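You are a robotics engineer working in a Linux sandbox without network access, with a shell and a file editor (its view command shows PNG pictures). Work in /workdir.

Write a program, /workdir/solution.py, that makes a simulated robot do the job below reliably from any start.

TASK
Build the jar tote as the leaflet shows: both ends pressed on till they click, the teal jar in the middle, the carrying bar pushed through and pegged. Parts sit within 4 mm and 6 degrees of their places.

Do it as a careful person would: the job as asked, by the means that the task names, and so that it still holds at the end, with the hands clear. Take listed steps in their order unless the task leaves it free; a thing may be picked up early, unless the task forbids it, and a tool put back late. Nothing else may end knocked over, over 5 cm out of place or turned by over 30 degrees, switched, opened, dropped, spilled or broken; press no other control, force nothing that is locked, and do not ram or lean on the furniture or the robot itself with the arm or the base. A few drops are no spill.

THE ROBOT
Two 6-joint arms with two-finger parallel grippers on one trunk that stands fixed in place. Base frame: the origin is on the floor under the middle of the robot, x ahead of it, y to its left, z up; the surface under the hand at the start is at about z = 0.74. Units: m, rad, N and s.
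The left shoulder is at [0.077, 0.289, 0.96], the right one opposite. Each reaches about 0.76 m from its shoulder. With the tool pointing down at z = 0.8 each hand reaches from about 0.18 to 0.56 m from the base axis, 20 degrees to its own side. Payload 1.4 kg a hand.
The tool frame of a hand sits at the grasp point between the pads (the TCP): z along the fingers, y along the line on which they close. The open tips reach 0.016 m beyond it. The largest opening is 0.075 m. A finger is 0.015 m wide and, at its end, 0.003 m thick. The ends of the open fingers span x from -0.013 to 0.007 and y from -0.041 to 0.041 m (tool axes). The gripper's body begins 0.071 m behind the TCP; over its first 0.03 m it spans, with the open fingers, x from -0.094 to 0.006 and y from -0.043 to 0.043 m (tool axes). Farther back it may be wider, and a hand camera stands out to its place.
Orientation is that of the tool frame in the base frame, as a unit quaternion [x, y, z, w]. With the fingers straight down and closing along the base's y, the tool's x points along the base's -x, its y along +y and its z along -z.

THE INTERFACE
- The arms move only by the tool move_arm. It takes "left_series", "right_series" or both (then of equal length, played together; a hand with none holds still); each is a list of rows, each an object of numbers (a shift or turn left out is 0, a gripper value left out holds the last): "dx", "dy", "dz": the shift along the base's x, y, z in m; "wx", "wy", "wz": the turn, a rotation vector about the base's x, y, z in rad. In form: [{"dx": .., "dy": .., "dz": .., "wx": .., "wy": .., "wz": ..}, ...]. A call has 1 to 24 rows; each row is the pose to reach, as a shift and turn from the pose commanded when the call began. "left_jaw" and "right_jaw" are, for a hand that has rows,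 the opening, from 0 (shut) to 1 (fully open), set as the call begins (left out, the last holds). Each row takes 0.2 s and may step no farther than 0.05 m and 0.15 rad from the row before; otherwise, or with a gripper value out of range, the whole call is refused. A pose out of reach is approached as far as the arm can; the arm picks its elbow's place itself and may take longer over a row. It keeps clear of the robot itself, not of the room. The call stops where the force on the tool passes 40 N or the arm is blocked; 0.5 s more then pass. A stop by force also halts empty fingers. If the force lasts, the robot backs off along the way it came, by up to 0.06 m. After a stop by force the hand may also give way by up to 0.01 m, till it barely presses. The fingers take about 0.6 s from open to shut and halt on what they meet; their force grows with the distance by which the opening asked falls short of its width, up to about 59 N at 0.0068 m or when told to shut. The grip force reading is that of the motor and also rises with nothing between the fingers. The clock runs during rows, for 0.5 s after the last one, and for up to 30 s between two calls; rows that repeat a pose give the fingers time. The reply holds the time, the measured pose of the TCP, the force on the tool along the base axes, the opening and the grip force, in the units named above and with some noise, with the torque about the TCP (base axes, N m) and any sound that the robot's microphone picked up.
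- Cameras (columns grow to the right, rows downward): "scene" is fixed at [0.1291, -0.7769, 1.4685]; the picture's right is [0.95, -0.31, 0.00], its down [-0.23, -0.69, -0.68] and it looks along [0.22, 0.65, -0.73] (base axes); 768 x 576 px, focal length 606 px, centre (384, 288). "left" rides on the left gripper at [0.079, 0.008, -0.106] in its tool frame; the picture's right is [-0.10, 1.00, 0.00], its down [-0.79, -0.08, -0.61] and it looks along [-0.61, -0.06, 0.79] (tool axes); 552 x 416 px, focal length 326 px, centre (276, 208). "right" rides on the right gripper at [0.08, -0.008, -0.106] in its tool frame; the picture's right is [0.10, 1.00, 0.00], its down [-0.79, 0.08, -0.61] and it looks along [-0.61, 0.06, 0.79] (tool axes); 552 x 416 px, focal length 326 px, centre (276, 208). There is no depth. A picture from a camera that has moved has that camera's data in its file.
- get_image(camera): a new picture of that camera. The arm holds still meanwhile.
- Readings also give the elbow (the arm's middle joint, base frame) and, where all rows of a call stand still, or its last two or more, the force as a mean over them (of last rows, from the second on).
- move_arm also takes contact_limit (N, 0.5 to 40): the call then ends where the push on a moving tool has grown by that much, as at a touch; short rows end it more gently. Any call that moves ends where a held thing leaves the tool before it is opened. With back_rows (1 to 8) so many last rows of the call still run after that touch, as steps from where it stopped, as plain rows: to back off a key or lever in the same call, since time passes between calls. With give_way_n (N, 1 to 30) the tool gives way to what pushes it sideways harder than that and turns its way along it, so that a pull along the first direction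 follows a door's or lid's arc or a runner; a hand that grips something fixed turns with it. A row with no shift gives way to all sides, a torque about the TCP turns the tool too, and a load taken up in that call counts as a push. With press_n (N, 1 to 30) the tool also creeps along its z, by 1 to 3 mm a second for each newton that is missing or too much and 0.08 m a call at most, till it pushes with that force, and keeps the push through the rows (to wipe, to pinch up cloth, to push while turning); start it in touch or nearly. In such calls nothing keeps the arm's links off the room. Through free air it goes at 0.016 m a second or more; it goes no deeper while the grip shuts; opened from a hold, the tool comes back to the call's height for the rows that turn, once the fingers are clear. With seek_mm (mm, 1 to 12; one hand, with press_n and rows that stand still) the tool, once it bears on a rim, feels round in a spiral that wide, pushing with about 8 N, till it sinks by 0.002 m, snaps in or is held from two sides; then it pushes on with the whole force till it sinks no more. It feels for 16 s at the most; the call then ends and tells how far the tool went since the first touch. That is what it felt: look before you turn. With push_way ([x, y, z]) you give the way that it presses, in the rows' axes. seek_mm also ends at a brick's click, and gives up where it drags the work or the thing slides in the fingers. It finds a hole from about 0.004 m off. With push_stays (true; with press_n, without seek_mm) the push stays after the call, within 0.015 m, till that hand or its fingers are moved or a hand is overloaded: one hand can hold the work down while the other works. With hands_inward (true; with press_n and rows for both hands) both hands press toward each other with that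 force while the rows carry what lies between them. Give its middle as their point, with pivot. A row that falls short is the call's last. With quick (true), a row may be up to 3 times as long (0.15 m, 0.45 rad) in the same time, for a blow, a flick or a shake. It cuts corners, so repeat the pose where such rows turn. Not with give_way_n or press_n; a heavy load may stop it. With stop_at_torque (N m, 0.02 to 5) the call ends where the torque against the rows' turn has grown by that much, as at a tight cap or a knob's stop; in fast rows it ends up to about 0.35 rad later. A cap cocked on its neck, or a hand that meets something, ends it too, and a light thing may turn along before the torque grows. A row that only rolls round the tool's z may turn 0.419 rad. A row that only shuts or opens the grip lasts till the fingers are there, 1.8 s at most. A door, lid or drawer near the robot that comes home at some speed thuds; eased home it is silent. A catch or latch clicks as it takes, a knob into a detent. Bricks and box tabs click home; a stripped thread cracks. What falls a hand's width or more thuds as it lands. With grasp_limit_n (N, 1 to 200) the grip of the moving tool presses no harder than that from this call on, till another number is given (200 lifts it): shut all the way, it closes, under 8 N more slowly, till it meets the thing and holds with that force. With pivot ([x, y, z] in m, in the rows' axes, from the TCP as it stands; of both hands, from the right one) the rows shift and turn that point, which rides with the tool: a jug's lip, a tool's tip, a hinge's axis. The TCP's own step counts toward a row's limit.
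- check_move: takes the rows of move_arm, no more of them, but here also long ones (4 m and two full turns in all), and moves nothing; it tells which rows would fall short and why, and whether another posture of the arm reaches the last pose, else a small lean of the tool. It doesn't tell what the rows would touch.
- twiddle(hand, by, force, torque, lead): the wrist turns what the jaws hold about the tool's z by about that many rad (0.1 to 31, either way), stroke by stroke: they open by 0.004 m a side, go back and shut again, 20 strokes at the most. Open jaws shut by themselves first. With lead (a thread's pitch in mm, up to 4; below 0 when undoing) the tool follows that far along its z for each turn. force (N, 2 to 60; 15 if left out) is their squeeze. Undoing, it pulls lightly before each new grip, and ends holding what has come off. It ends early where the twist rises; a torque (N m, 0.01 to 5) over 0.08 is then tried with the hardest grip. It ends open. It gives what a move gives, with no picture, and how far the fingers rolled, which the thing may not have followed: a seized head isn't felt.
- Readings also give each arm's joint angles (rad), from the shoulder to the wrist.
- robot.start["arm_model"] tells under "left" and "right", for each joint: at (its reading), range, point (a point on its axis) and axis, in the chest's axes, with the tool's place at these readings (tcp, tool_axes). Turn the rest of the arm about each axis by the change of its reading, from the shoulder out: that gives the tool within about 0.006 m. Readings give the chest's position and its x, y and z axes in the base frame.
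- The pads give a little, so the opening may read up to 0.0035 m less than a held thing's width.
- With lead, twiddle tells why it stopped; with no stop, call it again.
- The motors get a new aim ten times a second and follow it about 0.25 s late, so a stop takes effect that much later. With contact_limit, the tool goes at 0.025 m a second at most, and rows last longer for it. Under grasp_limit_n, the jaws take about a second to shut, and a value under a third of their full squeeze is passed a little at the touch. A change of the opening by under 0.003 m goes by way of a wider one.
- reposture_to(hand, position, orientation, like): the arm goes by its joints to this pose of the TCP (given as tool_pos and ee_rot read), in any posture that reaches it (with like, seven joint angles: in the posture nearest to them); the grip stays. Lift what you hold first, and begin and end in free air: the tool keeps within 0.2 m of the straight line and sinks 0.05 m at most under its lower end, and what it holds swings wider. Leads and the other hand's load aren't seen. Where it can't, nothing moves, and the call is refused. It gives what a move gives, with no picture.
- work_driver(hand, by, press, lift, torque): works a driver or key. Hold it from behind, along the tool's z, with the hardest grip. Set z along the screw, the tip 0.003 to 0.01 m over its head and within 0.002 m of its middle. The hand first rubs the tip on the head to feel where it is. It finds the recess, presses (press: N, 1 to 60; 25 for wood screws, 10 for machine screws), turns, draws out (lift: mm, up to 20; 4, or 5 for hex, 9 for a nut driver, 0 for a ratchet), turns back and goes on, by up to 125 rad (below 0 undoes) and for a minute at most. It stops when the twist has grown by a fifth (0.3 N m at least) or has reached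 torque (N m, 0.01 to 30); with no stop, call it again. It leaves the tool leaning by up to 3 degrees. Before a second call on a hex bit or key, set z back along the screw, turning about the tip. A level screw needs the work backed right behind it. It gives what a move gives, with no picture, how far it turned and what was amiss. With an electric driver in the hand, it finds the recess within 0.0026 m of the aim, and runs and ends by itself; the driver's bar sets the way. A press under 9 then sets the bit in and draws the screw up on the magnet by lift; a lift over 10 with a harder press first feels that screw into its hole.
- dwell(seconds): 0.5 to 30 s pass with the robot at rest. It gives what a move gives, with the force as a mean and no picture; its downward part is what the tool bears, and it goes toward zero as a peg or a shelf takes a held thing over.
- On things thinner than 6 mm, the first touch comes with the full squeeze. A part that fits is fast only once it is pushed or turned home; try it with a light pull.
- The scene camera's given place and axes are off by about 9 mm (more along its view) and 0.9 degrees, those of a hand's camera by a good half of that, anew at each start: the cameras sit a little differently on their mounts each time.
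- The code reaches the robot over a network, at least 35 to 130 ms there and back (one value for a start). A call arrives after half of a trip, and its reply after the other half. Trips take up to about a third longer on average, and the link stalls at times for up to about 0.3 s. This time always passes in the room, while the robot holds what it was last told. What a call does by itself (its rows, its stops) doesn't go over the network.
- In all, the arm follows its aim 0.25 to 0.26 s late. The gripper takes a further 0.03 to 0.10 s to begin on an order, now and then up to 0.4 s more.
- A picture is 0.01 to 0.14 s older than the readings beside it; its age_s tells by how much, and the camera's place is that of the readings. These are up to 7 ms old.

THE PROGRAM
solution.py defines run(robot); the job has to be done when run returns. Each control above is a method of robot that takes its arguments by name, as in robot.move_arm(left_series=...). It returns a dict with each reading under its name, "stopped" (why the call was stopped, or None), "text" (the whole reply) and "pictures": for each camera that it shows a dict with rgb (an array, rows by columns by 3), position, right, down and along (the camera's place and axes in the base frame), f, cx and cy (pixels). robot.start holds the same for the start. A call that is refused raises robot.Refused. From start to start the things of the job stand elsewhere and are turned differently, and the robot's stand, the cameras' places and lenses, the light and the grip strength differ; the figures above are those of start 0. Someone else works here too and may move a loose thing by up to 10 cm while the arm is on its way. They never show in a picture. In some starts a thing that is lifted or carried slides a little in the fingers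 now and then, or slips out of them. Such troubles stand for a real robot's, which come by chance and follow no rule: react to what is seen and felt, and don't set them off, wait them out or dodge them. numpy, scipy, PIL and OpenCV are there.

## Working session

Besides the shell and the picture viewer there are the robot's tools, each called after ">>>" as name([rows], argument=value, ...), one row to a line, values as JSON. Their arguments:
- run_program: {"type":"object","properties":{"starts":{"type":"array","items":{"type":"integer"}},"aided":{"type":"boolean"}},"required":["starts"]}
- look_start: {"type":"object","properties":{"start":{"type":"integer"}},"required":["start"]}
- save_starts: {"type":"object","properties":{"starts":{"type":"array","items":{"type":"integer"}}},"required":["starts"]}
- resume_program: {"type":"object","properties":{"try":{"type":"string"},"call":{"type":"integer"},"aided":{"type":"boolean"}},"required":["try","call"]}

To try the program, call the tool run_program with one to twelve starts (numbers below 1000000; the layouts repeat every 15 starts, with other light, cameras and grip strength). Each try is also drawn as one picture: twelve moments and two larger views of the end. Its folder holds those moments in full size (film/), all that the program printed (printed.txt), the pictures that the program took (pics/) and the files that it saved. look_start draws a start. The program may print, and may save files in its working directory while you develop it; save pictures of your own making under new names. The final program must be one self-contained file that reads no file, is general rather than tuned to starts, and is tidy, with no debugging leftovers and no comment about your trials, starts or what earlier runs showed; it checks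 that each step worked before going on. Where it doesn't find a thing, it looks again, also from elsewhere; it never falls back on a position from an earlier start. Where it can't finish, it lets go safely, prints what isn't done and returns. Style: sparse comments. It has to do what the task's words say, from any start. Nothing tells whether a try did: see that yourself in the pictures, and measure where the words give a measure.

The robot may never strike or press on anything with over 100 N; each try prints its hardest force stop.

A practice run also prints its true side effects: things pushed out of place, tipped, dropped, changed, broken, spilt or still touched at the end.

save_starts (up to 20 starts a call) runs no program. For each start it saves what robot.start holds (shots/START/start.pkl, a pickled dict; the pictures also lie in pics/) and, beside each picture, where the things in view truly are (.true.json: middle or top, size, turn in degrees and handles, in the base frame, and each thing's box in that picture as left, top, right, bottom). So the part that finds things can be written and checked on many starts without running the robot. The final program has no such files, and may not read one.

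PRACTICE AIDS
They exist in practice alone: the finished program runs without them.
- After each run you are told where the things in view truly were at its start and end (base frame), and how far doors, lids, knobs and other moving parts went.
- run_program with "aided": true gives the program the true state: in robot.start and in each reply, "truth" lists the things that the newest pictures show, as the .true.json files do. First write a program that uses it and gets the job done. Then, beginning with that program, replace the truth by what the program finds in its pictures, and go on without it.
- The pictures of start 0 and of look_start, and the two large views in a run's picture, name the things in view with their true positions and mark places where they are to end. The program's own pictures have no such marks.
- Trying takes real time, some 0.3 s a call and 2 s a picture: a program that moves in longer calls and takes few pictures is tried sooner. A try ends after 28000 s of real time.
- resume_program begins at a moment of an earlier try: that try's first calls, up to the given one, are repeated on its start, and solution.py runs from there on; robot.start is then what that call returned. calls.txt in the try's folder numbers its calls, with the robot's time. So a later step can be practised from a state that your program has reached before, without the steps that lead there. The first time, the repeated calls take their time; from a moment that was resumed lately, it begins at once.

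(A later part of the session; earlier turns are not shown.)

```bash
cd /workdir; cat src/d_view.py
```

```text
# ---------------------------------------------------------------- pictures

# Log colours are mixed into a magenta-green tone, a blue-orange tone and a brightness.
TONES = np.array([[1, -1.75, 0.75], [-0.75, -0.25, 1], [0, 1, 0]], np.float32)
# Each paint's tones against the table's, then how far they stray.
PAINTS = np.array([(0, 0, -0.1, 0.07, 0.09, 1.6), (0.37, -0.35, -0.6, 0.11, 0.22, 1.0),
                   (0.2, -0.43, -0.1, 0.09, 0.22, 1.1), (0.22, -0.03, 0.4, 0.12, 0.2, 0.9),
                   (0.24, 0, -0.1, 0.1, 0.17, 0.9), (-0.35, 0.45, -0.4, 0.2, 0.25, 1.2),
                   (0.26, 0.08, -0.9, 0.1, 0.17, 0.8)], np.float32)


def likeness(tones, paint):
    miss = ((tones - PAINTS[paint, :3]) / PAINTS[paint, 3:]) ** 2
    return 1 / (1 + (miss[..., 0] + miss[..., 1] + miss[..., 2]) ** 3)


def camera_pose(picture):
    axes = np.c_[picture["right"], picture["down"], picture["along"]]
    return pose(picture["position"], Rotation.from_matrix(axes).as_matrix())


class Lens:
    """Sees shapes, given in the camera's frame, past the solids and balls that stand in the way."""

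    def __init__(self, picture):
        self.f = picture["f"]
        self.centre = np.array([picture["cx"], picture["cy"]]) - 0.5
        self.size = np.array(picture["rgb"].shape[1::-1])

    def project(self, X):
        return X[..., :2] * (self.f / np.maximum(X[..., 2:], 1e-3)) + self.centre

    def rays(self, u):
        return np.c_[(u - self.centre) / self.f, np.ones(len(u))]

    def frames(self, X, border=4):
        u = self.project(X)
        return (X[..., 2] > 0.03) & (u > border).all(-1) & (u < self.size - 1 - border).all(-1)

    def sees(self, X, blockers):
        solids, balls = blockers
        seen = self.frames(X)
        for shape, T, grow in solids:
            if seen.any():
                back = inv(T)
                seen[seen] = ~shape.hides(back[:3, 3], carry(back, X[seen]), grow)
        if len(balls) and seen.any():
            depth = norm(X[seen])[:, None]
            along = np.clip(X[seen] / depth @ balls[:, :3].T, 0, depth)
            closest = along ** 2 - 2 * along * (X[seen] / depth @ balls[:, :3].T) + norm(balls[:, :3]) ** 2
            seen[seen] = (closest > balls[:, 3] ** 2).all(1)
        return seen

    def outline(self, shape, T, blockers, spacing=3.0):
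        """Points along the visible edges, with the way that leads outward in the picture."""
        sight = inv(T)[:3, 3] - shape.start
        left, right = (sight * shape.left).sum(1) > 0, (sight * shape.right).sum(1) > 0
        a, d = carry(T, shape.start), shape.step @ T[:3, :3].T
        shown = ((left != right) | (shape.sharp & left)) & self.frames(a + d / 2, -30)
        length = np.minimum(norm(self.project(a + d) - self.project(a)), 80) * shown
        count = np.diff(np.floor(np.cumsum(np.r_[0, length]) / spacing)).astype(int)
        edge = np.repeat(np.arange(len(count)), count)
        share = (np.arange(len(edge)) - np.repeat(np.cumsum(count) - count, count) + 0.5) / count[edge]
        points = shape.start[edge] + share[:, None] * shape.step[edge]
        seen = self.sees(carry(T, points), (blockers[0] + [(shape, T, -0.3 * MM)], blockers[1]))
        edge, points = edge[seen], points[seen]
        across = np.cross(a[edge], d[edge])
        outward = (shape.left[edge] + shape.right[edge]) @ T[:3, :3].T
        normal = unit(across[:, :2]) * np.where((across * outward).sum(1) < 0, -1, 1)[:, None]
        return Outline(points, normal, shape.paint[edge], (left != right)[edge], shape.group[edge])

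    def whole(self, shape, T):
        """How many rim points a shape would have with nothing in the way and no frame."""
        sight = inv(T)[:3, 3] - shape.start
        rim = ((sight * shape.left).sum(1) > 0) != ((sight * shape.right).sum(1) > 0)
        rim[rim] = ~shape.hides(inv(T)[:3, 3], (shape.start + shape.step / 2)[rim], -0.3 * MM)
        ends = self.project(carry(T, np.array([shape.start, shape.start + shape.step])[:, rim]))
        return norm(ends[1] - ends[0]).sum() / 3 + 1

    def slopes(self, outline, T):
        """How far each point moves along its normal, in pixels, for a twist of the shape."""
        X = carry(T, outline.points)
        way = np.c_[outline.normal, -(outline.normal * X[:, :2]).sum(1) / X[:, 2]] * self.f / X[:, 2:]
        return np.c_[way, np.cross(X, way)]

    def trust(self, outline, T):
        """One over each point's variance; the points of one edge share part of their error."""
        shared = np.hypot(0.15, 0.08 * MM * self.f / carry(T, outline.points)[:, 2])
        crowd = np.bincount(outline.group)[outline.group]
        return np.where(outline.rim, 1, 0.4) / (0.4 ** 2 + crowd * shared ** 2)


Outline = namedtuple("Outline", "points normal paint rim group")
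Sighting = namedtuple("Sighting", "pose information pull support colour count", defaults=(0, 0, 0, 0, 0))


class View(Lens):
    def __init__(self, picture, table):
        super().__init__(picture)
        self.rgb = cv2.GaussianBlur(picture["rgb"].astype(np.float32), (0, 0), 0.6)
        self.tones = cv2.transform(cv2.log(self.rgb + 8), TONES)
        sample = self.tones[::4, ::4].reshape(-1, 3)
        for reach in (0.13, 0.06):
            green = (abs(sample[:, :2] - table[:2]) < (reach, 2 * reach)).all(1)
            if green.mean() > 0.04:
                table = np.median(sample[green], 0)
        self.table = table
        self.tones -= table
        self.covered = np.zeros(self.size[::-1], np.uint8)
        self.maps = {}

    def sample(self, image, u):
        flat_u = u.reshape(len(u), -1, 2).astype(np.float32)
        found = cv2.remap(image, flat_u, None, cv2.INTER_LINEAR, borderMode=cv2.BORDER_REPLICATE)
        return found.reshape(u.shape[:-1] + image.shape[2:])

    def silhouette(self, solids, balls=np.zeros((0, 4))):
        mask = np.zeros(self.size[::-1], np.uint8)
        for shape, T, _ in solids:
            for points, _ in shape.lumps:
                X = carry(T, points)
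                if X[:, 2].min() > 0.015:
                    cv2.fillConvexPoly(mask, cv2.convexHull(self.project(X).astype(np.int32)), 1)
        for ball in balls[balls[:, 2] > 1.2 * balls[:, 3]]:
            radius = self.f * ball[3] * norm(ball[:3]) / ball[2] ** 2
            cv2.circle(mask, tuple(int(c) for c in self.project(ball[:3])), int(radius), 1, -1)
        return cv2.dilate(mask, np.ones((5, 5)))

    def paint_map(self, paint, blur):
        """Half-size map of a paint; what the robot covers, and the frame, count as undecided."""
        if (paint, blur) not in self.maps:
            if blur:
                found = cv2.GaussianBlur(self.paint_map(paint, 0), (0, 0), blur / 2)
            else:
                found = np.where(self.covered[::2, ::2], np.float32(0.3), likeness(self.tones[::2, ::2], paint))
            found[[0, -1]] = found[:, [0, -1]] = 0.3
            self.maps[paint, blur] = found
        return self.maps[paint, blur]

    def painted(self, u, paints, blur):
        """How well each pixel place shows the paint of its column."""
        shown = np.zeros(u.shape[:2], np.float32)
        for paint in np.unique(paints):
            shown[:, paints == paint] = self.sample(self.paint_map(paint, blur), u[:, paints == paint] / 2)
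        return shown

    def faces(self, shape, T, blockers, most=250):
        X = carry(T, shape.dots)
        front = np.nonzero((shape.normals @ T[:3, :3].T * X).sum(1) < -0.2 * norm(X))[0]
        front = front[self.frames(X[front])][:most]
        return front[self.sees(X[front], (blockers[0] + [(shape, T, -0.3 * MM)], blockers[1]))]

    def search(self, shape, T, spread, blockers, rng):
        """The pose within the spread that best fills the shape with its paints and no more."""
        root = np.linalg.cholesky(spread + 1e-12 * np.eye(6))
        mean, scatter, first = np.zeros(6), 1.5 * np.eye(6), T
        for blur, tries in ((8, 600), (8, 250), (4, 200), (4, 200), (2, 150), (2, 150), (1, 150)):
            if blur != 1 and tries != 250:
                outline, faces = self.outline(shape, T, blockers, 5), self.faces(shape, T, blockers, 60)
                rim = rng.permutation(np.nonzero(outline.rim)[0])[:90]
                if len(rim) < 6 or len(faces) < 3:
                    return T
                X = carry(first, np.r_[outline.points[rim], shape.dots[faces]])
                normal, paints = outline.normal[rim], outline.paint[rim]
            draws = mean + rng.standard_normal((tries, 6)) @ np.linalg.cholesky(scatter).T
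            v, w = np.hsplit(draws @ root.T, 2)
            u = self.project(X @ Rotation.from_rotvec(w).as_matrix().transpose(0, 2, 1)
                             + (v + np.cross(w, v) / 2)[:, None])
            edge, off = u[:, :len(rim)], (1 + 0.6 * blur) * normal
            score = (self.painted(u[:, len(rim):], shape.dot_paint[faces], blur).mean(1) - 0.002 * (draws ** 2).sum(1)
                     + (self.painted(edge - off, paints, blur) - 1.5 * self.painted(edge + off, paints, blur)).mean(1))
            best = draws[np.argsort(-score)[:16]]
            mean, scatter = best[:6].mean(0), 1.3 * np.cov(best.T) + 0.15 * scatter
            T = screw(root @ mean) @ first
        return T

    def edges(self, u, outline, reach):
        """The three likeliest edges along each point's normal: their offsets and weights."""
        offsets = np.arange(-reach - 2, reach + 2.1, 0.5)
        line = u[:, None] + offsets[:, None] * outline.normal[:, None]
        aside = outline.normal[:, None, ::-1] * (1, -1)
        profile = sum(self.sample(self.rgb, line + k * aside) for k in (-1, 0, 1)) / 3
        slope = norm(profile[:, 5:-3] - profile[:, 3:-5])
        contrast = slope / (profile[:, 4:-4].mean(2) + 40)
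        alike = likeness(self.sample(self.tones, line), outline.paint[:, None])
        inner, outer = alike[:, :-8], alike[:, 8:]
        fitting = np.where(outline.rim[:, None], inner * (1 - 0.5 * outer), inner * outer)
        weight = np.clip((contrast - 0.015) / 0.06, 0, 1) * (0.25 + 0.75 * fitting)
        before, peak, after = slope[:, :-2], slope[:, 1:-1], slope[:, 2:]
        weight = weight[:, 1:-1] * (peak > before) * (peak >= after)
        exact = offsets[5:-5] + 0.25 * (before - after) / np.minimum(before - 2 * peak + after, -1e-6)
        best = np.argsort(-weight, 1)[:, :3]
        return np.take_along_axis(exact, best, 1), np.take_along_axis(weight, best, 1)

    def align(self, shape, T, expected, spread, blockers):
        """Lays the shape's edges on the picture's, starting from T."""
        for reach, widths in ((5, (2.5, 2, 1.5, 1.2, 1)), (2.5, (0.9, 0.7, 0.7, 0.6))):
            outline = self.outline(shape, T, blockers)
            if outline.rim.sum() < 8:
                return Sighting(T)
            u, trust = self.project(carry(T, outline.points)), self.trust(outline, T)
            offsets, weights = self.edges(u, outline, reach)
            for width in widths:
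                misses = offsets - ((self.project(carry(T, outline.points)) - u) * outline.normal).sum(1)[:, None]
                odds = weights * np.exp(-0.5 * (misses / width) ** 2)
                share = odds / (odds.sum(1, keepdims=True) + 0.12)
                slopes = self.slopes(outline, T)
                information = slopes.T * (trust * share.sum(1)) @ slopes
                pull = slopes.T @ (trust * (share * misses).sum(1))
                step = np.linalg.solve(np.eye(6) + spread @ information, spread @ pull - unscrew(T @ inv(expected)))
                T = screw(step) @ T
        faces = self.faces(shape, T, blockers)
        colour = 0.5
        if len(faces) > 5:
            paints = shape.dot_paint[faces]
            alike = likeness(self.sample(self.tones, self.project(carry(T, shape.dots[faces]))), paints)
            counts = np.bincount(paints)
            colour = np.exp(np.average(np.log((np.bincount(paints, alike) + 0.5) / (counts + 1)), weights=counts ** 0.5))
        support = share.sum(1)[outline.rim].mean() / 0.85
        return Sighting(T, information, pull - information @ step, support, colour, outline.rim.sum())

    def find(self, shape, expected, spread, blockers, rng, within=None):
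        """The best fit within the spread; within says that it is known to so many pixels."""
        outline = self.outline(shape, expected, blockers, 8)
        if outline.rim.sum() < 4:
            return Sighting(expected)
        slopes = self.slopes(outline, expected)
        squares = slopes.T @ slopes / len(slopes)
        scope = spread if within is None else np.linalg.solve(np.eye(6) + spread @ squares / within ** 2, spread)
        found = self.align(shape, expected, expected, spread, blockers)
        if np.trace(squares @ scope) > 2 ** 2:
            start = self.search(shape, expected, (scope + scope.T) / 2, blockers, rng)
            other = self.align(shape, start, expected, spread, blockers)
            if other.support + other.colour > found.support + found.colour and other.count > 0.5 * found.count:
                found = other
        return found

    def guesses(self, shape, rest, eye, seeds, rng):
        """Places on the table, best first, where a shape lying at rest would show as the seed pixels do."""
        dots, normals = carry(rest, shape.dots[:60]), shape.normals[:60] @ rest[:3, :3].T
        up = normals[:, 2] > -0.5
        dots, normals, paints = dots[up], normals[up], shape.dot_paint[:60][up]
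        corners = carry(rest, shape.corners)
        low, high = corners.min(0), corners.max(0)
        shares = np.linspace(low, high, 6)
        halo = np.array([(x, y, 0, -1) for x, y in itertools.product(shares[:, 0], low[1:2])]
                        + [(x, high[1], 0, 1) for x in shares[:, 0]]
                        + [(x, y, way, 0) for x, way in ((low[0], -1), (high[0], 1)) for y in shares[1::3, 1]])
        outward = halo[:, 2:] @ (1, 1j)
        halo = halo[:, :2] @ (1, 1j) + 0.006 * outward
        back, overhead = inv(eye), eye[0, 3] + 1j * eye[1, 3]

        def pixels(xy, z):
            return self.project(carry(back, np.dstack([xy.real, xy.imag, np.broadcast_to(TABLE + z, xy.shape)])))

        def rate(at, yaw, blur):
            turn = np.exp(1j * yaw)[:, None]
            xy, ring = at[:, None] + turn * (dots[:, :2] @ (1, 1j)), at[:, None] + turn * halo
            facing = (((overhead - xy) * (turn * (normals[:, :2] @ (1, 1j))).conj()).real
                      + (eye[2, 3] - TABLE - dots[:, 2]) * normals[:, 2]) > 0.15 * abs(overhead - xy)
            behind = ((ring - overhead) * (turn * outward).conj()).real > 0
            inside = (self.painted(pixels(xy, dots[:, 2]), paints, blur) * facing).sum(1) / (facing.sum(1) + 0.1)
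            return inside * (0.4 + self.painted(pixels(ring, min(high[2], 0.06) * behind), np.full(len(halo), GREEN), blur).mean(1))

        main = np.bincount(paints[dots[:, 2] < 0.045]).argmax()
        odds = (self.paint_map(main, 2) ** 2 * seeds[::2, ::2]).ravel().astype(float)
        if odds.sum() < 4:
            return []
        count = 3000 if shape.radius > 0.05 else 1000
        rows, columns = np.divmod(rng.choice(len(odds), count, p=odds / odds.sum()), seeds[::2, ::2].shape[1])
        rays = self.rays(2.0 * np.c_[columns, rows]) @ eye[:3, :3].T
        dot, yaw = dots[rng.choice(np.nonzero(paints == main)[0], count)], rng.uniform(-np.pi, np.pi, count)
        at = (overhead + rays[:, :2] @ (1, 1j) * (TABLE + dot[:, 2] - eye[2, 3]) / rays[:, 2]
              - np.exp(1j * yaw) * (dot[:, :2] @ (1, 1j)))
        for blur, step in ((4, 0.1), (4, 0.06), (2, 0.04), (2, 0.02), (2, 0)):
            score, best = rate(at, yaw, blur), []
            while len(best) < 10 and score.max() > 0.12:
                best.append(score.argmax())
                score[abs(at - at[best[-1]]) + 0.3 * shape.radius * abs(wrap(yaw - yaw[best[-1]], np.pi)) < 0.025] = 0
            if not best or not step:
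                return [flat(at[i].real, at[i].imag, TABLE, yaw[i]) @ rest for i in best]
            jolt = rng.normal(size=(3, 50, len(best))) * step * (np.arange(50) > 0)[:, None]
            sizes = high - low + 0.04
            at = (at[best] + np.exp(1j * yaw[best]) * (jolt[0] * sizes[0] + 1j * jolt[1] * sizes[1])).ravel()
            yaw = (yaw[best] + jolt[2] * 0.08 / shape.radius).ravel()
```

```bash
cd /workdir; cat src/e_arm.py; cat dev/x_small.py
```

```text
# ---------------------------------------------------------------- what is believed, and how surely

def doubt(shift, turn):
    """Six standard deviations from millimetres and degrees."""
    return np.r_[np.broadcast_to(shift, 3) * MM, np.broadcast_to(turn, 3) * DEG]


class Belief:
    """One Kalman filter over the errors of both arms, their cameras and all things."""

    def __init__(self):
        self.P = np.zeros((0, 0))
        self.members = []

    def join(self, member, sigma):
        member.slot = np.arange(len(sigma)) + len(self.P)
        self.P = np.pad(self.P, (0, len(sigma)))
        self.members.append(member)
        self.loosen(member.slot, sigma)

    def leave(self, member):
        self.members.remove(member)
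        self.P = np.delete(np.delete(self.P, member.slot, 0), member.slot, 1)
        for each in self.members:
            each.slot = each.slot - len(member.slot) * (each.slot > member.slot[0])

    def loosen(self, slot, sigma, keep=1.0):
        self.P[slot] *= keep
        self.P[:, slot] *= keep
        root = np.diag(sigma) if np.ndim(sigma) == 1 else sigma
        self.P[np.ix_(slot, slot)] += root @ root.T

    def sway(self, member):
        """How the errors twist a member about the base origin."""
        H = np.zeros((6, len(self.P)))
        while member is not None:
            H[:, member.slot] += member.sway()
            member = member.parent
        return H

    def between(self, member, other):
        """How the errors twist a member as the other one has it."""
        return adjoint(inv(other.pose())) @ (self.sway(member) - self.sway(other))

    def spread(self, member, other):
        H = self.between(member, other)
        return H @ self.P @ H.T

    def learn(self, member, other, seen, information, pull=0):
        """Takes in that the member lies at the pose seen from the other, or off it as pull says."""
        total = np.zeros(len(self.P))
        for _ in range(3):
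            H = self.between(member, other)
            miss = unscrew(seen @ inv(member.pose()) @ other.pose())
            gain = self.P @ H.T @ np.linalg.inv(np.eye(6) + information @ H @ self.P @ H.T)
            step = gain @ (information @ (miss + H @ total) + pull) - total
            total += step
            for each in self.members:
                each.correct(step[each.slot])
            if abs(step).max() < 0.004:
                break
        self.P -= gain @ information @ H @ self.P
        self.P = (self.P + self.P.T) / 2

    def attach(self, thing, parent):
        twist, T = self.sway(thing) - self.sway(parent), thing.pose()
        thing.parent, thing.place = parent, T if parent is None else inv(parent.pose()) @ T
        self.restate(thing.slot, np.linalg.solve(thing.sway(), twist))

    def restate(self, slot, rows):
        change = np.eye(len(self.P))
        change[slot] = rows
        self.P = change @ self.P @ change.T


class Thing:
    """A body whose place is given in its parent: the table (None), a hand or another thing."""

    def __init__(self, kind, shape, place, parent=None):
        self.kind, self.shape, self.place, self.parent = kind, shape, place, parent
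        self.hits = self.misses = 0
        self.site = None

    def pose(self):
        return self.place if self.parent is None else self.parent.pose() @ self.place

    def middle(self):
        return carry(self.pose(), self.shape.middle)

    def sway(self):
        frame = pose(carry(self.place, self.shape.middle))
        return adjoint(frame if self.parent is None else self.parent.pose() @ frame)

    def correct(self, step):
        if step.any():
            self.place = shifted(turned(self.place, step[3:], carry(self.place, self.shape.middle)), step[:3])


class Camera:
    def __init__(self, name, picture, arm=None):
        self.name, self.parent, self.lens = name, arm, Lens(picture)
        self.given = self.place = camera_pose(picture) if arm is None else inv(arm.chain.first) @ camera_pose(picture)
        self.table = np.array([-0.25, -0.23, 4.86], np.float32)

    def pose(self):
        return self.place if self.parent is None else self.parent.pose() @ self.place

    def sway(self):
        return adjoint(self.pose())

    def correct(self, step):
        self.place = self.place @ screw(step)


# ---------------------------------------------------------------- the arms

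ROW = ("dx", "dy", "dz", "wx", "wy", "wz")
WIDEST = 0.075
STIFFNESS = np.array([80, 80, 80, 10, 10, 10])
TRAIL = np.array([5.5, 13.5, 9.5, 8, 8, 7]) * 0.001
PLAY = 0.003
FINEST = 0.0008
ARM_BALLS = 16
STRAY = 0.002


class Arm:
    """Moves in true joint angles, which differ from the readings by errors that the belief learns."""

    def __init__(self, robot, hand, belief):
        self.robot, self.hand, self.belief = robot, hand, belief
        self.chain = Chain(robot.start, hand)
        self.parent = self.held = None
        self.reply = robot.start
        self.opening = robot.start[hand + "_grip_width"]
        self.read = self.aim = self.chain.solve(self.chain.first)
        self.side = np.zeros(6)
        self.rest = np.array([0 if hand == "left" else -0.8, -0.35, 0.45, -0.5, 0, 0])
        # Rows: joint offsets, sag under weight, play in the gears, the unexplained rest, base and tool offsets.
        self.errors = np.zeros((6, 6))
        self.errors[0] = np.array([0, 0.4, -0.3, 0, 0, 0]) * DEG
        self.errors[1] = np.array([0, 0.06, 0.03, 0.3, 0.5, 0]) * DEG
        self.errors[2] = np.array([-2.5, 0, 0, -0.5, -1, -1]) * 0.001
        self.errors[4, 4], self.now = -DEG, None
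        self.errors[4, [0, 2]] = gap(self.pose(), self.chain.first)[[0, 2]] + MM
        belief.join(self, np.r_[np.array([0.4, 0.5, 0.5, 2.2, 1.3, 2.2, 0, 0.08, 0.12, 0.3, 0.5, 0.3]) * DEG,
                                np.array([1, 0.5, 0.5, 1.5, 1.5, 2]) * 0.001, np.full(6, STRAY),
                                doubt((2, 2.5, 1.5), (0.2, 0.4, 0.3)), doubt((0.7, 0.3, 1.5), 0.2)])
        # The readings are zeroed so that the tool starts near its read place, whatever the joints' offsets.
        drift = (adjoint(pose(-self.chain.first[:3, 3])) @ belief.sway(self))[[0, 2]]
        drift[:, self.slot[24:27]] *= -1
        belief.restate(self.slot[[24, 26]], -drift)
        self.camera = Camera(hand, robot.start["pictures"][hand], self)
        belief.join(self.camera, doubt((4, 5, 6), 0.4))
        # For each joint, how far the command lies off the reading: on average, and more while it moves.
        self.trail = np.c_[np.zeros(6), TRAIL]
        self.trail_doubt = np.tile(np.diag([0.01, 0.002]) ** 2, (6, 1, 1))
        self.correct(np.zeros(36))

    def correct(self, step):
        self.errors = self.errors + step.reshape(6, 6)
        self.now = None

    def factors(self, read, side):
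        return np.stack(np.broadcast_arrays(1, self.chain.weight(read), side, 1), -2)

    def state(self):
        if self.now is None:
            factors = self.factors(self.read, self.side)
            q = self.read + (factors * self.errors[:4]).sum(0)
            self.now = q, self.tool(q), factors
        return self.now

    def joints(self):
        return self.state()[0]

    def pose(self):
        return self.state()[1]

    def base(self):
        foot = pose(self.chain.points[0])
        return foot @ screw(self.errors[4]) @ inv(foot)

    def tool(self, q):
        return self.base() @ self.chain.tool(q) @ screw(self.errors[5])

    def solve(self, T):
        return self.chain.solve(inv(self.base()) @ T @ screw(-self.errors[5]))

    def room(self, q):
        """How far, in rad, the joints stay from their limits and the elbow from straight."""
        read = q - self.errors[0]
        fore = self.chain.points[3] - self.chain.points[2]
        bend = q[..., 2] + np.arctan2(fore[0], fore[2])
        room = np.minimum(np.minimum(read - self.chain.low, self.chain.high - read).min(-1), (bend - 0.2) / 2)
        return np.nan_to_num(np.minimum(room, 1.4 - abs(q[..., 4])), nan=-1)

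    def sway(self):
        q, T, factors = self.state()
        twists = adjoint(self.base()) @ self.chain.twists(q)
        return np.hstack([twists * row for row in factors] + [adjoint(pose(self.chain.points[0])), adjoint(T)])

    def balls(self, q, opening):
        """Balls that fill the arm and then the hand, at each of the joint angles q."""
        frames, p = self.base() @ self.chain.links(q), self.chain.points
        hand = hand_balls(round(opening / MM))
        parts = [(frames[:, 1], np.linspace(p[1], p[2], 6), 0.052),
                 (frames[:, 2], np.linspace(p[2] + 0.055 * EZ, p[3], 6), 0.038),
                 (frames[:, 3], p[4] + np.array([(0.05, 0, 0.01), (0.07, 0, 0.01), (0, 0, 0), (0, 0, 0.045)]), 0.037),
                 (frames[:, 5] @ self.chain.home @ screw(self.errors[5]), hand[:, :3], hand[:, 3])]
        found = []
        for T, centres, radius in parts:
            centres = centres @ T[:, :3, :3].transpose(0, 2, 1) + T[:, None, :3, 3]
            found.append(np.dstack([centres, np.broadcast_to(radius, centres.shape[:2])]))
        return np.concatenate(found, 1)

    def note(self, T):
        read = self.chain.solve(T)
        if np.isnan(read).any():
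            return
        change = read - self.read
        keep = np.exp(-norm(change) / 0.5)
        self.belief.loosen(self.slot[18:24], np.full(6, STRAY * np.sqrt(1 - keep ** 2)), keep)
        self.errors[3] *= keep
        self.side = np.clip(self.side + change / PLAY, -1, 1)
        self.read, self.now = read, None

    def send(self, rows, jaw=None, **options):
        options[self.hand + "_series"] = [dict(zip(ROW, map(float, row))) for row in rows]
        if jaw is not None:
            options[self.hand + "_jaw"] = float(np.clip(jaw / WIDEST, 0, 1))
        self.reply = self.robot.move_arm(**options)
        self.opening = self.reply[self.hand + "_grip_width"]
        self.note(pose(self.reply[self.hand + "_tool_pos"],
                       Rotation.from_quat(self.reply[self.hand + "_ee_rot"]).as_matrix()))

    def grip(self, opening, **options):
        self.send(np.zeros((5, 6)), opening, **options)

    def drive(self, path, push=None, free=True, jaw=None):
        """Follows true joint angles, one set a row, leading each joint by what its friction takes.

        push holds for each row a force and torque, about the base origin, that the tool is to exert.
        """
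        steps = np.diff(path, axis=0, prepend=self.joints()[None])
        ways = np.array(list(itertools.accumulate(steps / FINEST, lambda a, b: np.clip(a + b, -1, 1),
                                                  initial=np.zeros(6)))[1:])
        sides = np.where(abs(ways) > 0.9, ways, self.side)
        goals = path - (self.factors(path - self.errors[0], sides) * self.errors[:4]).sum(-2)
        aims = goals + self.trail[:, 0] + self.trail[:, 1] * ways
        if push is not None:
            aims += np.einsum("nij,ni->nj", self.chain.twists(path), push) / STIFFNESS
        travel = norm(steps).sum()
        for first in range(0, len(aims), 20):
            chunk, origin = aims[first:first + 20], self.chain.tool(self.aim)
            self.send([gap(origin, T) for T in self.chain.tool(chunk)], jaw)
            self.aim = chunk[-1]
            if self.reply["stopped"]:
                self.aim = self.read
                self.trail_doubt[:, 0, 0] += 0.01 ** 2
                return False
            self.side = np.where(abs(ways[first + len(chunk) - 1]) > 0.9, sides[first + len(chunk) - 1], self.side)
        self.trail_doubt[:, 0, 0] += 0.001 ** 2 + (0.006 * travel) ** 2
        if free:
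            terms = np.c_[np.ones(6), ways[-1]] * (abs(ways[-1]) > 0.9)[:, None]
            lever = np.einsum("jab,jb->ja", self.trail_doubt, terms)
            gain = lever / ((lever * terms).sum(1, keepdims=True) + 0.003 ** 2)
            self.trail += gain * (goals[-1] - self.read)[:, None]
            self.trail_doubt -= gain[:, :, None] * lever[:, None]
        return True

    def line(self, start, goal, pace=0.03, last=0.002):
        """Joint angles along a straight joint move, eased at both ends; pace is in metres a row."""
        step = gap(self.tool(start), self.tool(goal))
        length = max(norm(step[:3]), 0.3 * norm(step[3:]), 0.35 * abs(goal - start).max(), 1e-6)
        marks, stride = [length], last
        while marks[-1] > stride:
            marks.append(marks[-1] - stride)
            stride = min(1.7 * stride, pace, max(marks[-1] / 2, min(0.012, pace)))
        return start + np.outer(marks[::-1], goal - start) / length

    def straight(self, start, goal, pace=0.01, last=0.001):
        """Joint angles along a straight move of the tool."""
        first, second = self.solve(start), self.solve(goal)
        shares = (self.line(first, second, pace, last) - first) @ (second - first) / max(norm(second - first) ** 2, 1e-18)
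        return self.solve(np.array([stepped(start, share * gap(start, goal)) for share in shares]))
def run(robot):
    import sys,time,pickle; sys.path.insert(0,'/workdir/dev')
    w=World(robot); sc=Scout(w); rng=np.random.default_rng(0)
    for arm in w.arms: w.see_fingers(arm,View(robot.start['pictures'][arm.hand],arm.camera.table))
    left,right=w.arms; w.park(left)
    for g in GAZES[[1,2,0]]: w.go(right,np.r_[.6,g,0,0],jaw=.02); sc.scan(right.camera)
    floor=w.all('floor')[0]; log=[]
    for arm,eye,roll in ((right,(-.08,-.08,.2),0),(left,(-.13,.12,.2),.4)):
        w.park(w.other(arm))
        if arm is left: w.go(left,np.r_[-.7,GAZES[2],0,0],jaw=.02); sc.scan(left.camera)
        T0=w.aimed(arm,floor.middle()+eye,floor.middle(),roll); w.go(arm,arm.solve(T0),jaw=.02); w.look(arm.camera,floor)
        for k in range(14):
            T=stepped(T0,rng.normal(size=6)*doubt(1.5,.3)); q=arm.solve(T)
            for it in range(3):
                q=arm.solve(T); before=arm.read.copy(); step=q-arm.joints(); side=arm.side.copy()
                arm.drive(np.array([q,q]))
                log.append(dict(h=arm.hand,k=k,it=it,step=step,side=side,before=before,read=arm.read.copy(),aim=arm.aim.copy(),eq=arm.joints()-q,e=gap(T,arm.pose()),trail=arm.trail.copy()))
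            P=inv(floor.pose())@arm.pose(); w.check(w.picture(arm.camera),arm.camera,[floor]); log[-1]['vis']=gap(P,inv(floor.pose())@arm.pose()); log[-1]['play']=arm.errors[2].copy()
    pickle.dump(log,open('log.pkl','wb'))
```

```bash
cd /workdir; cat src/f_world.py src/g_find.py
```

```text
# ---------------------------------------------------------------- the room: looking and moving in it

STOCK = {"floor": 1, "stand": 1, "end": 2, "slat": 4, "bar": 1, "block": 1, "teal jar": 1, "jar": 2, "peg": 2}
FAR = 0.04
PLATFORM = Shape().box(-200, 150, -450, 450, 0, 122, BLACK).done(0.1)
LEAFLET = Shape().loft([[(0, y, 0), (200, y, 275), (300, y, 0)] for y in (-330, 330)], WHITE).done(0.1)
WALL = Shape().box(-500, 1000, 0, 300, 0, 900, WHITE).done(0.3)
CLEAR_SIGHT = unit((-0.32, 0, 1))


class Trouble(Exception):
    pass


def sound(found):
    return found.count >= 10 and found.support > 0.5 and found.support + found.colour > 1.0


class World:
    def __init__(self, robot):
        self.robot, self.belief, self.rng = robot, Belief(), np.random.default_rng(1)
        self.arms = [Arm(robot, hand, self.belief) for hand in HANDS]
        self.scene = Camera("scene", robot.start["pictures"]["scene"])
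        self.belief.join(self.scene, doubt((7, 7, 12), 0.8))
        self.things = []
        self.wall, self.leaflet = 0.44, (0.6, -0.07)

    def other(self, arm):
        return self.arms[arm is self.arms[0]]

    def add(self, kind, place, sigma):
        thing = Thing(kind, SHAPES[kind], place)
        self.belief.join(thing, sigma)
        self.things.append(thing)
        return thing

    def forget(self, thing):
        self.things.remove(thing)
        self.belief.leave(thing)

    def all(self, kind):
        return [thing for thing in self.things if thing.kind == kind]

    def robot_parts(self, camera, eye, q=None):
        """The solids and balls of the robot as a camera at the pose eye has them."""
        solids, balls, back = [], [], inv(eye)
        for arm in self.arms:
            own = arm is camera.parent
            tool = inv(camera.place) if own else back @ arm.pose()
            solids += [(fingers(round(arm.opening / MM)), tool, MM), (PALM, tool, 2 * MM)]
            if not own:
                balls.append(arm.balls(arm.joints()[None], arm.opening)[0, :ARM_BALLS + 9])
        balls = np.concatenate(balls)
        return solids, np.c_[carry(back, balls[:, :3]), balls[:, 3]]

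    def blockers(self, thing, eye, parts):
        """What may hide a thing from a camera at the pose eye."""
        back = inv(eye)
        solids = parts[0] + [(other.shape, back @ other.pose(), 0.7 * MM) for other in self.things if other is not thing]
        centres = np.array([carry(T, shape.middle) for shape, T, _ in solids + [(thing.shape, back @ thing.pose(), 0)]])
        radii = np.array([shape.radius for shape, _, _ in solids] + [thing.shape.radius + 0.02])
        cones = np.arcsin(np.minimum(radii / norm(centres), 1)) + np.pi * (radii > norm(centres))
        apart = np.arccos(np.clip(unit(centres) @ unit(centres[-1]), -1, 1))
        near = (apart < cones + cones[-1]) & (norm(centres) - radii < norm(centres[-1]) + radii[-1])
        return [solid for solid, keep in zip(solids, near) if keep], parts[1]

    def picture(self, camera):
        picture = self.robot.get_image(camera=camera.name)["pictures"][camera.name]
        if camera.parent is not None:
            camera.parent.note(camera_pose(picture) @ inv(camera.given))
        view = View(picture, camera.table)
        camera.table = view.table
        view.covered = view.silhouette(*self.robot_parts(camera, camera.pose()))
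        return view

    def slack(self, thing):
        """How far a thing may have gone unnoticed, along its parent's axes; one column a way."""
        if thing.parent is None:
            ways = np.diag(doubt((8, 8, 0), (0, 0, 6)))
        else:
            ways = np.diag(doubt((5, 0.3, 5), (0.5, 6, 0.5)) if thing.parent in self.arms else doubt(2, 2))
        lengthwise = {"slat": 0.015, "bar": 0.025}.get(thing.kind, 0) * (thing.site is None)
        return np.c_[ways, np.r_[lengthwise * thing.place[:3, 0], 0, 0, 0]]

    def vagueness(self, thing, camera, point=None):
        """How unsure it is, across the line of sight, where a camera has a point that goes with a thing."""
        X = carry(inv(camera.pose()), thing.middle() if point is None else point)
        across = skew(unit(X)) @ np.c_[np.eye(3), -skew(X)]
        return np.sqrt(np.trace(across @ self.belief.spread(thing, camera) @ across.T))

    def sight(self, view, camera, thing, keen=False):
        """Looks for one thing where it is expected. None if it is out of sight, else whether it is there."""
        eye = camera.pose()
        expected = inv(eye) @ thing.pose()
        if view.frames(carry(expected, thing.shape.probes)).sum() < 4:
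            return None
        blockers = self.blockers(thing, eye, self.robot_parts(camera, eye))
        spread = self.belief.spread(thing, camera)
        if self.vagueness(thing, camera) > 0.008:
            if STOCK[thing.kind] > 1 and self.vagueness(self.all("floor")[0], camera, thing.middle()) > 0.008:
                return None
            found = max((view.find(thing.shape, expected, spread, blockers, self.rng) for _ in range(3)),
                        key=lambda found: found.support * (found.count > 20))
            if found.support < 0.7 or found.count < 0.4 * view.whole(thing.shape, found.pose):
                return None if found.count < 0.6 * view.whole(thing.shape, found.pose) else False
        else:
            found = view.find(thing.shape, expected, spread, blockers, self.rng)
        if found.count < 14:
            return None
        if keen or not sound(found):
            slack = adjoint(inv(eye)) @ thing.sway() @ self.slack(thing)
            wide = view.find(thing.shape, expected, spread + slack @ slack.T, blockers, self.rng)
            if sound(wide) and (wide.support - found.support) * min(wide.count, found.count) > 5 \
                    and wide.count > 0.6 * found.count:
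                self.belief.loosen(thing.slot, self.slack(thing))
                found = wide
        if not sound(found):
            return False
        self.belief.loosen(thing.slot, self.slack(thing)[:, :6] / 120)
        self.accept(thing, camera, found)
        return True

    def accept(self, thing, camera, found):
        """Learns from a sighting, allowing for the shape itself being a little unsure."""
        frame = adjoint(found.pose @ pose(thing.shape.middle))
        sigma = 0.12 * MM * np.r_[np.ones(3), np.ones(3) / thing.shape.radius]
        share = np.linalg.inv(np.eye(6) + found.information @ (frame * sigma ** 2) @ frame.T)
        self.belief.learn(thing, camera, found.pose, share @ found.information, share @ found.pull)

    def check(self, view, camera, things, focus=()):
        """Corrects the belief by a picture, largest things first; returns those that it confirms."""
        seen = []
        for thing in sorted(things, key=lambda thing: -len(thing.shape.dots)):
            there = self.sight(view, camera, thing, thing in focus)
            if there:
                thing.hits, thing.misses = thing.hits + 1, 0
                seen.append(thing)
            elif there is not None:
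                thing.misses += 1
        return seen

    def look(self, camera, *focus):
        near = [thing for thing in self.things if any(
            norm(thing.middle() - other.middle()) < 0.1 + thing.shape.radius for other in focus)]
        return self.check(self.picture(camera), camera, near, focus)

    def see_fingers(self, arm, view):
        """The fingers in their own camera's picture tell how it sits on the hand."""
        shape = fingers(round(arm.opening / MM))
        spread = self.belief.spread(arm, arm.camera)
        found = view.find(shape, inv(arm.camera.place), spread, ([], np.zeros((0, 4))), self.rng)
        if found.support > 0.6:
            self.belief.learn(arm, arm.camera, found.pose, found.information / 2, found.pull / 2)

    def aimed(self, arm, eye, target, roll=0.0):
        """The tool pose that puts a hand's camera at eye, with the target clear of the fingers."""
        sight = unit(np.subtract(target, eye))
        side = unit(np.cross(EZ, sight) + 0.3 * np.cross(EZ, unit(target - arm.chain.points[0])))
        side = rot(sight * roll) @ unit(side - sight * (side @ sight))
        R = np.c_[np.cross(side, sight), side, sight] @ np.array([np.cross(EY, CLEAR_SIGHT), EY, CLEAR_SIGHT])
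        return pose(eye - R @ arm.camera.place[:3, 3], R)

    def clearance(self, arm, q, opening, skip=(), load=None, lofty=False, moved=None):
        """The least distance from an arm and its load to all else, for each row of joint angles."""
        balls = arm.balls(q, opening)
        balls[:, :ARM_BALLS, 3] += 0.008
        if load is not None:
            tools = arm.tool(q) @ load.place
            probes = load.shape.probes @ tools[:, :3, :3].transpose(0, 2, 1) + tools[:, None, :3, 3]
            own = norm(probes[:, :, None] - balls[:, None, :12, :3]) - balls[:, None, :12, 3]
            balls = np.concatenate([balls, np.dstack([probes, np.zeros(probes.shape[:2])])], 1)
        points, radius = balls[..., :3].reshape(-1, 3), balls[..., 3].ravel()
        height = points[:, 2] - radius - TABLE
        room = np.minimum(0.28 * height if lofty else height + 0.003, FAR)
        if load is not None:
            room.reshape(len(q), -1)[:, -1] = np.minimum(own.min((1, 2)) + 0.01, room.reshape(len(q), -1)[:, -1])
        solids = [(thing.shape, (moved or {}).get(thing, thing.pose())) for thing in self.things
                  if thing not in skip and thing.parent is not arm]
        solids += [(PLATFORM, pose(TABLE * EZ)), (WALL, pose((0, self.wall, TABLE))),
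                   (LEAFLET, pose((*self.leaflet, TABLE)))]
        for shape, T in solids:
            corners = carry(T, shape.corners)
            near = np.nonzero(height + TABLE < corners[:, 2].max() + FAR)[0]
            local = carry(inv(T), points[near])
            box = norm(np.maximum(np.maximum(shape.low - local, local - shape.high), 0))
            close = box - radius[near] < room[near]
            if close.any():
                near, box = near[close], box[close]
                apart = shape.distance(local[close])
                room[near] = np.minimum(room[near], np.where(box > 0, np.maximum(apart, box), apart) - radius[near])
        other = self.other(arm)
        theirs = other.balls((moved or {}).get(other, other.joints())[None], other.opening)[0]
        for group in np.split(theirs, [6, 12, ARM_BALLS + 5]):
            centre = group[:, :3].mean(0)
            near = np.nonzero(norm(points - centre) - radius < (norm(group[:, :3] - centre) + group[:, 3]).max() + FAR)[0]
            apart = (cdist(points[near], group[:, :3]) - group[:, 3]).min(1)
            room[near] = np.minimum(room[near], apart - radius[near] - 0.012)
        return room.reshape(len(q), -1).min(1)

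    def stations(self, arm, ends):
        """Joint angles to travel by: raised and drawn-back copies of the ends, and poses all over the table."""
        base, poses = arm.chain.points[0], []
        for T in arm.tool(ends):
            inward = unit((base - T[:3, 3]) * (1, 1, 0))
            poses += [shifted(T, up * EZ + back * inward) for up in (0.04, 0.08, 0.13, 0.2) for back in (0, 0.04, 0.1)]
            poses += [shifted(T, -back * T[:3, 2]) for back in (0.04, 0.1)]
            poses += [stepped(T, self.rng.normal(size=6) * doubt(40, 12) + np.r_[0.07 * EZ, 0, 0, 0]) for _ in range(12)]
        for _ in range(90):
            turn, out, high, lean, spin = self.rng.uniform((-1.3, 0.2, 0.93, 0, -2), (1.3, 0.45, 1.15, 1.1, 2))
            R = rot(EZ * turn) @ rot(-EY * lean) @ rot(EZ * spin) @ arm.chain.home[:3, :3]
            poses.append(pose((base[0] + out * np.cos(turn), base[1] + out * np.sin(turn), high), R))
        q = arm.solve(np.array(poses))
        q = np.r_[q, ends[0] + np.array([[1, 0, 0, 0, 0, 0], [0, 0, 0, 0, 0, 1], [1, 0, 0, 0, 0, 1]]) * (ends[1] - ends[0])]
        return q[arm.room(q) > 0.04]

    def route(self, arm, goal, opening):
        """Joint angles to pass on the way to the goal; the margin asked for grows away from both ends."""
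        ends = np.array([arm.joints(), goal])
        scale = np.array([0.4, 0.4, 0.35, 0.22, 0.2, 0.15])

        def spare(q):
            return self.clearance(arm, q, opening, load=arm.held, lofty=True)

        def clear(q, margin):
            allowed = (least + 5 * margin * cdist(q * scale, ends * scale)).min(1)
            return spare(q) >= np.minimum(margin, allowed)

        def passable(a, b, margin):
            count = int(norm((b - a) * scale) / 0.012) + 2
            return clear(np.linspace(a, b, count + 1)[1:-1], margin).all()

        least = np.minimum(spare(ends), 0.02) - 0.0025
        if passable(*ends, 0.025):
            return ends
        for margin in (0.025, 0.016, 0.016, 0.009, 0.009):
            nodes = self.stations(arm, ends)
            nodes = np.r_[ends, nodes[clear(nodes, margin)]]
            cost, known = cdist(nodes * scale, nodes * scale) + 0.06, set()
            for _ in range(120):
                before = dijkstra(cost, indices=1, return_predecessors=True)[1]
                if before[0] < 0:
                    break
                way = [0]
                while way[-1] != 1:
                    way.append(before[way[-1]])
                for a, b in zip(way, way[1:]):
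                    if (a, b) not in known and not passable(nodes[a], nodes[b], margin):
                        cost[a, b] = cost[b, a] = 0
                        break
                    known.add((a, b))
                else:
                    return nodes[way]
        return None

    def go(self, arm, goal, jaw=None):
        """Takes an arm through free air to the joint angles; the other one makes way if it must."""
        opening = arm.opening if jaw is None else jaw
        way = self.route(arm, goal, opening)
        if way is None and abs(self.other(arm).joints() - self.other(arm).rest).max() > 0.1:
            self.park(self.other(arm))
            way = self.route(arm, goal, opening)
        if way is None:
            raise Trouble(f"no way for the {arm.hand} arm")
        legs = [arm.line(a, b, last=0.008) for a, b in zip(way[:-2], way[1:-1])] + [arm.line(*way[-2:])]
        if not arm.drive(np.concatenate(legs), jaw=jaw):
            raise Trouble(f"the {arm.hand} arm was stopped: {arm.reply['stopped']}")

    def park(self, arm):
        if abs(arm.joints() - arm.rest).max() > 0.1:
            if self.route(arm, arm.rest, arm.opening) is None:
                raise Trouble(f"the {arm.hand} arm is hemmed in")
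            self.go(arm, arm.rest)
# ---------------------------------------------------------------- finding the things

ROUND = ("jar", "teal jar", "peg")
HOLDERS = {"end": "stand", "peg": "block"}
# How each kind may lie on the table; the first way is the upright one.
RESTS = {kind: [np.eye(4)] for kind in SHAPES}
RESTS["end"].append(pose((-0.085, 0, 0.008), rot(EY * np.pi / 2)))
RESTS["slat"].append(pose((0, 0.014, 0.006), rot(EX * np.pi / 2)))
RESTS["bar"] = [pose(0.008 * EZ), pose(0.008 * EZ, rot(EX * np.pi / 2))]
RESTS["jar"].append(pose((-0.03, 0, 0.025), rot(EY * np.pi / 2)))
RESTS["teal jar"] = RESTS["jar"]
RESTS["peg"].append(pose((-0.026, 0, 0.007), rot(EY * np.pi / 2)))
WORK_AREA = np.array([(0.17, -0.62), (0.7, 0.52)])
GRID = np.dstack(np.meshgrid(np.arange(0.2, 0.9, 0.01), np.arange(-0.5, 0.75, 0.01), TABLE))
# Shoulder, elbow and wrist for looking at the near, middle and far part of the table.
GAZES = np.array([(-0.11, 0.3, -0.14), (-0.12, 0.14, -0.22), (0.02, -0.04, -0.34)])


def overlap(a, b):
    if norm(a.middle() - b.middle()) > a.shape.radius + b.shape.radius:
        return False
    if {a.kind, b.kind} == {"peg", "block"} and abs(a.pose()[2, 3] - b.pose()[2, 3]) > 0.004:
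        return False
    return any((second.shape.distance(carry(inv(second.pose()) @ first.pose(), first.shape.dots[:200])) < -0.002).any()
               or norm(first.middle() - second.middle()) < 0.008 for first, second in ((a, b), (b, a)))


class Scout:
    """Finds the things that the world lacks, and how far the free table reaches."""

    def __init__(self, world):
        self.world = world
        self.green = np.zeros(GRID.shape[:2], bool)

    def lacking(self):
        return [kind for kind, count in STOCK.items() if len(self.world.all(kind)) < count]

    def seeds(self, view, eye):
        """The pixels over the work area that show nothing known."""
        u = np.dstack(np.meshgrid(*(np.arange(0, n, 4) for n in view.size))).reshape(-1, 2)
        rays = view.rays(u) @ eye[:3, :3].T
        spots = eye[:2, 3] + rays[:, :2] * (TABLE + 0.02 - eye[2, 3]) / np.minimum(rays[:, 2:], -1e-3)
        area = ((spots > WORK_AREA[0]) & (spots < WORK_AREA[1])).all(1).reshape(view.size[::-1] // 4)
        known = view.silhouette([(thing.shape, inv(eye) @ thing.pose(), 0) for thing in self.world.things])
        return cv2.resize(area.astype(np.uint8), tuple(view.size)) * (1 - view.covered) * (1 - known)

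    def candidates(self, view, camera, kind, ways):
        """Sightings of new things of a kind: each with its place, and the share of it that is in sight."""
        world, shape, eye = self.world, SHAPES[kind], camera.pose()
        seeds, parts, found = self.seeds(view, eye), world.robot_parts(camera, eye), []
        places = [(holder.pose() @ pose(seat), 0.3) for holder in world.all(HOLDERS.get(kind)) for seat in SEATS[kind]]
        for rest in RESTS[kind][:ways]:
            places += [(place, 0) for place in view.guesses(shape, rest, eye, seeds, world.rng)[:STOCK.get(kind, 1) + 3]]
        for place, sunk in places:
            trial = Thing(kind, shape, place)
            if not self.taken(trial):
                own = adjoint(inv(eye)) @ trial.sway() * doubt((30, 30, 0.3), (0.1, 0.1, 10)) * (0.05 if sunk else 1)
                sighting = view.find(shape, inv(eye) @ place, own @ own.T + world.belief.spread(None, camera),
                                     world.blockers(trial, eye, parts), world.rng, within=3)
                found.append((sighting, place, sunk + sighting.count / view.whole(shape, sighting.pose)))
        return sorted(found, key=lambda each: -each[0].support - 0.3 * each[0].colour - 0.1 * each[2])

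    def taken(self, trial):
        return any(thing.shape.radius > 0.6 * trial.shape.radius and overlap(trial, thing) for thing in self.world.things)

    def discover(self, view, camera, kind, ways, ease):
        world = self.world
        for sighting, place, share in self.candidates(view, camera, kind, ways):
            whole = sighting.support > 0.78 - ease and share > 0.75 - 2 * ease and sighting.count >= 15
            part = sighting.support > 0.92 - ease and share > 0.55 and sighting.count > 50
            trial = Thing(kind, SHAPES[kind], camera.pose() @ sighting.pose)
            if not (whole or part) or sighting.colour < 0.35 or len(world.all(kind)) == STOCK.get(kind) or self.taken(trial):
                continue
            for smaller in [thing for thing in world.things if overlap(trial, thing)]:
                world.forget(smaller)
            upright = kind in ROUND and place[2, 2] > 0.9
            thing = world.add(kind, place, doubt((50, 50, 0.15), (0.05, 0.05, 0 if upright else 20)))
            world.accept(thing, camera, sighting)
            if kind == "full stand":
                return self.unpack(thing)

    def unpack(self, stand):
        stand.kind, stand.shape = "stand", SHAPES["stand"]
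        for seat in SEATS["end"]:
            end = self.world.add("end", pose(seat), doubt((1, 3, 0.3), (0.1, 1, 0.5)))
            end.parent = stand
            self.world.belief.attach(end, None)

    def scan(self, camera, ways=1, ease=0.0):
        world = self.world
        view = world.picture(camera)
        world.check(view, camera, world.things, world.all("slat") + world.all("bar"))
        for thing in [thing for thing in world.things if thing.parent is None and thing.misses > min(thing.hits, 2)]:
            world.forget(thing)
        if not world.all("floor"):
            self.discover(view, camera, "floor", 1, ease)
        if not world.all("floor") or world.vagueness(world.all("floor")[0], camera) > 0.008:
            return view
        if not world.all("stand") and not world.all("end"):
            self.discover(view, camera, "full stand", 1, ease + 0.08)
        for kind in self.lacking():
            if ways > 1 or kind not in ("stand", "end"):
                self.discover(view, camera, kind, ways, ease)
        if camera.parent is not None:
            X = carry(inv(camera.pose()), GRID)
            self.green |= view.frames(X) & (view.sample(view.paint_map(GREEN, 4), view.project(X) / 2) > 0.6)
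        return view

    def bounds(self):
        """Puts the wall where the table's green ends on the left, and the leaflet where it ends ahead."""
        x, y = GRID[0, :, 0], GRID[:, 0, 1]
        for thing in self.world.things:
            self.green |= thing.shape.distance(carry(inv(thing.pose()), GRID.reshape(-1, 3))).reshape(len(y), -1) < 0.03
        self.world.wall = np.median(np.where(self.green, y[:, None], 0).max(0)[(x > 0.25) & (x < 0.5)]) + 0.01
        reach = np.where(self.green, x, 0).max(1)
        bands = np.lib.stride_tricks.sliding_window_view(reach[y < 0.3], 40)
        first = np.sort(bands, 1)[:, -12:].mean(1).argmin()
        self.world.leaflet = np.percentile(bands[first], 60) + 0.005, y[first + 20]

    def survey(self, ways=1, rounds=3):
        """Looks the table over from ever new places till all things are known."""
        world = self.world
        left, right = world.arms
        for again in range(rounds):
            for arm, turns in ((right, (0.6, -0.25)), (left, (-0.7, 0.0))):
                world.park(world.other(arm))
                for turn, gazes in zip(turns, (GAZES[[1, 2, 0]] if arm is right else GAZES[::-1], GAZES)):
                    for gaze in gazes:
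                        aside = world.rng.uniform(-1, 1, 6) * (0.25, 0.05, 0, 0, 0.15, 0.5) * (again > 0)
                        world.go(arm, np.r_[turn, gaze, 0, 0] + aside, jaw=0.02)
                        self.scan(arm.camera, ways, 0.04 * again)
                        if again and not self.lacking():
                            return
                    if turn > 0.5:
                        self.scan(world.scene, ways, 0.04 * again)
            self.bounds()
            if not self.lacking():
                return
```

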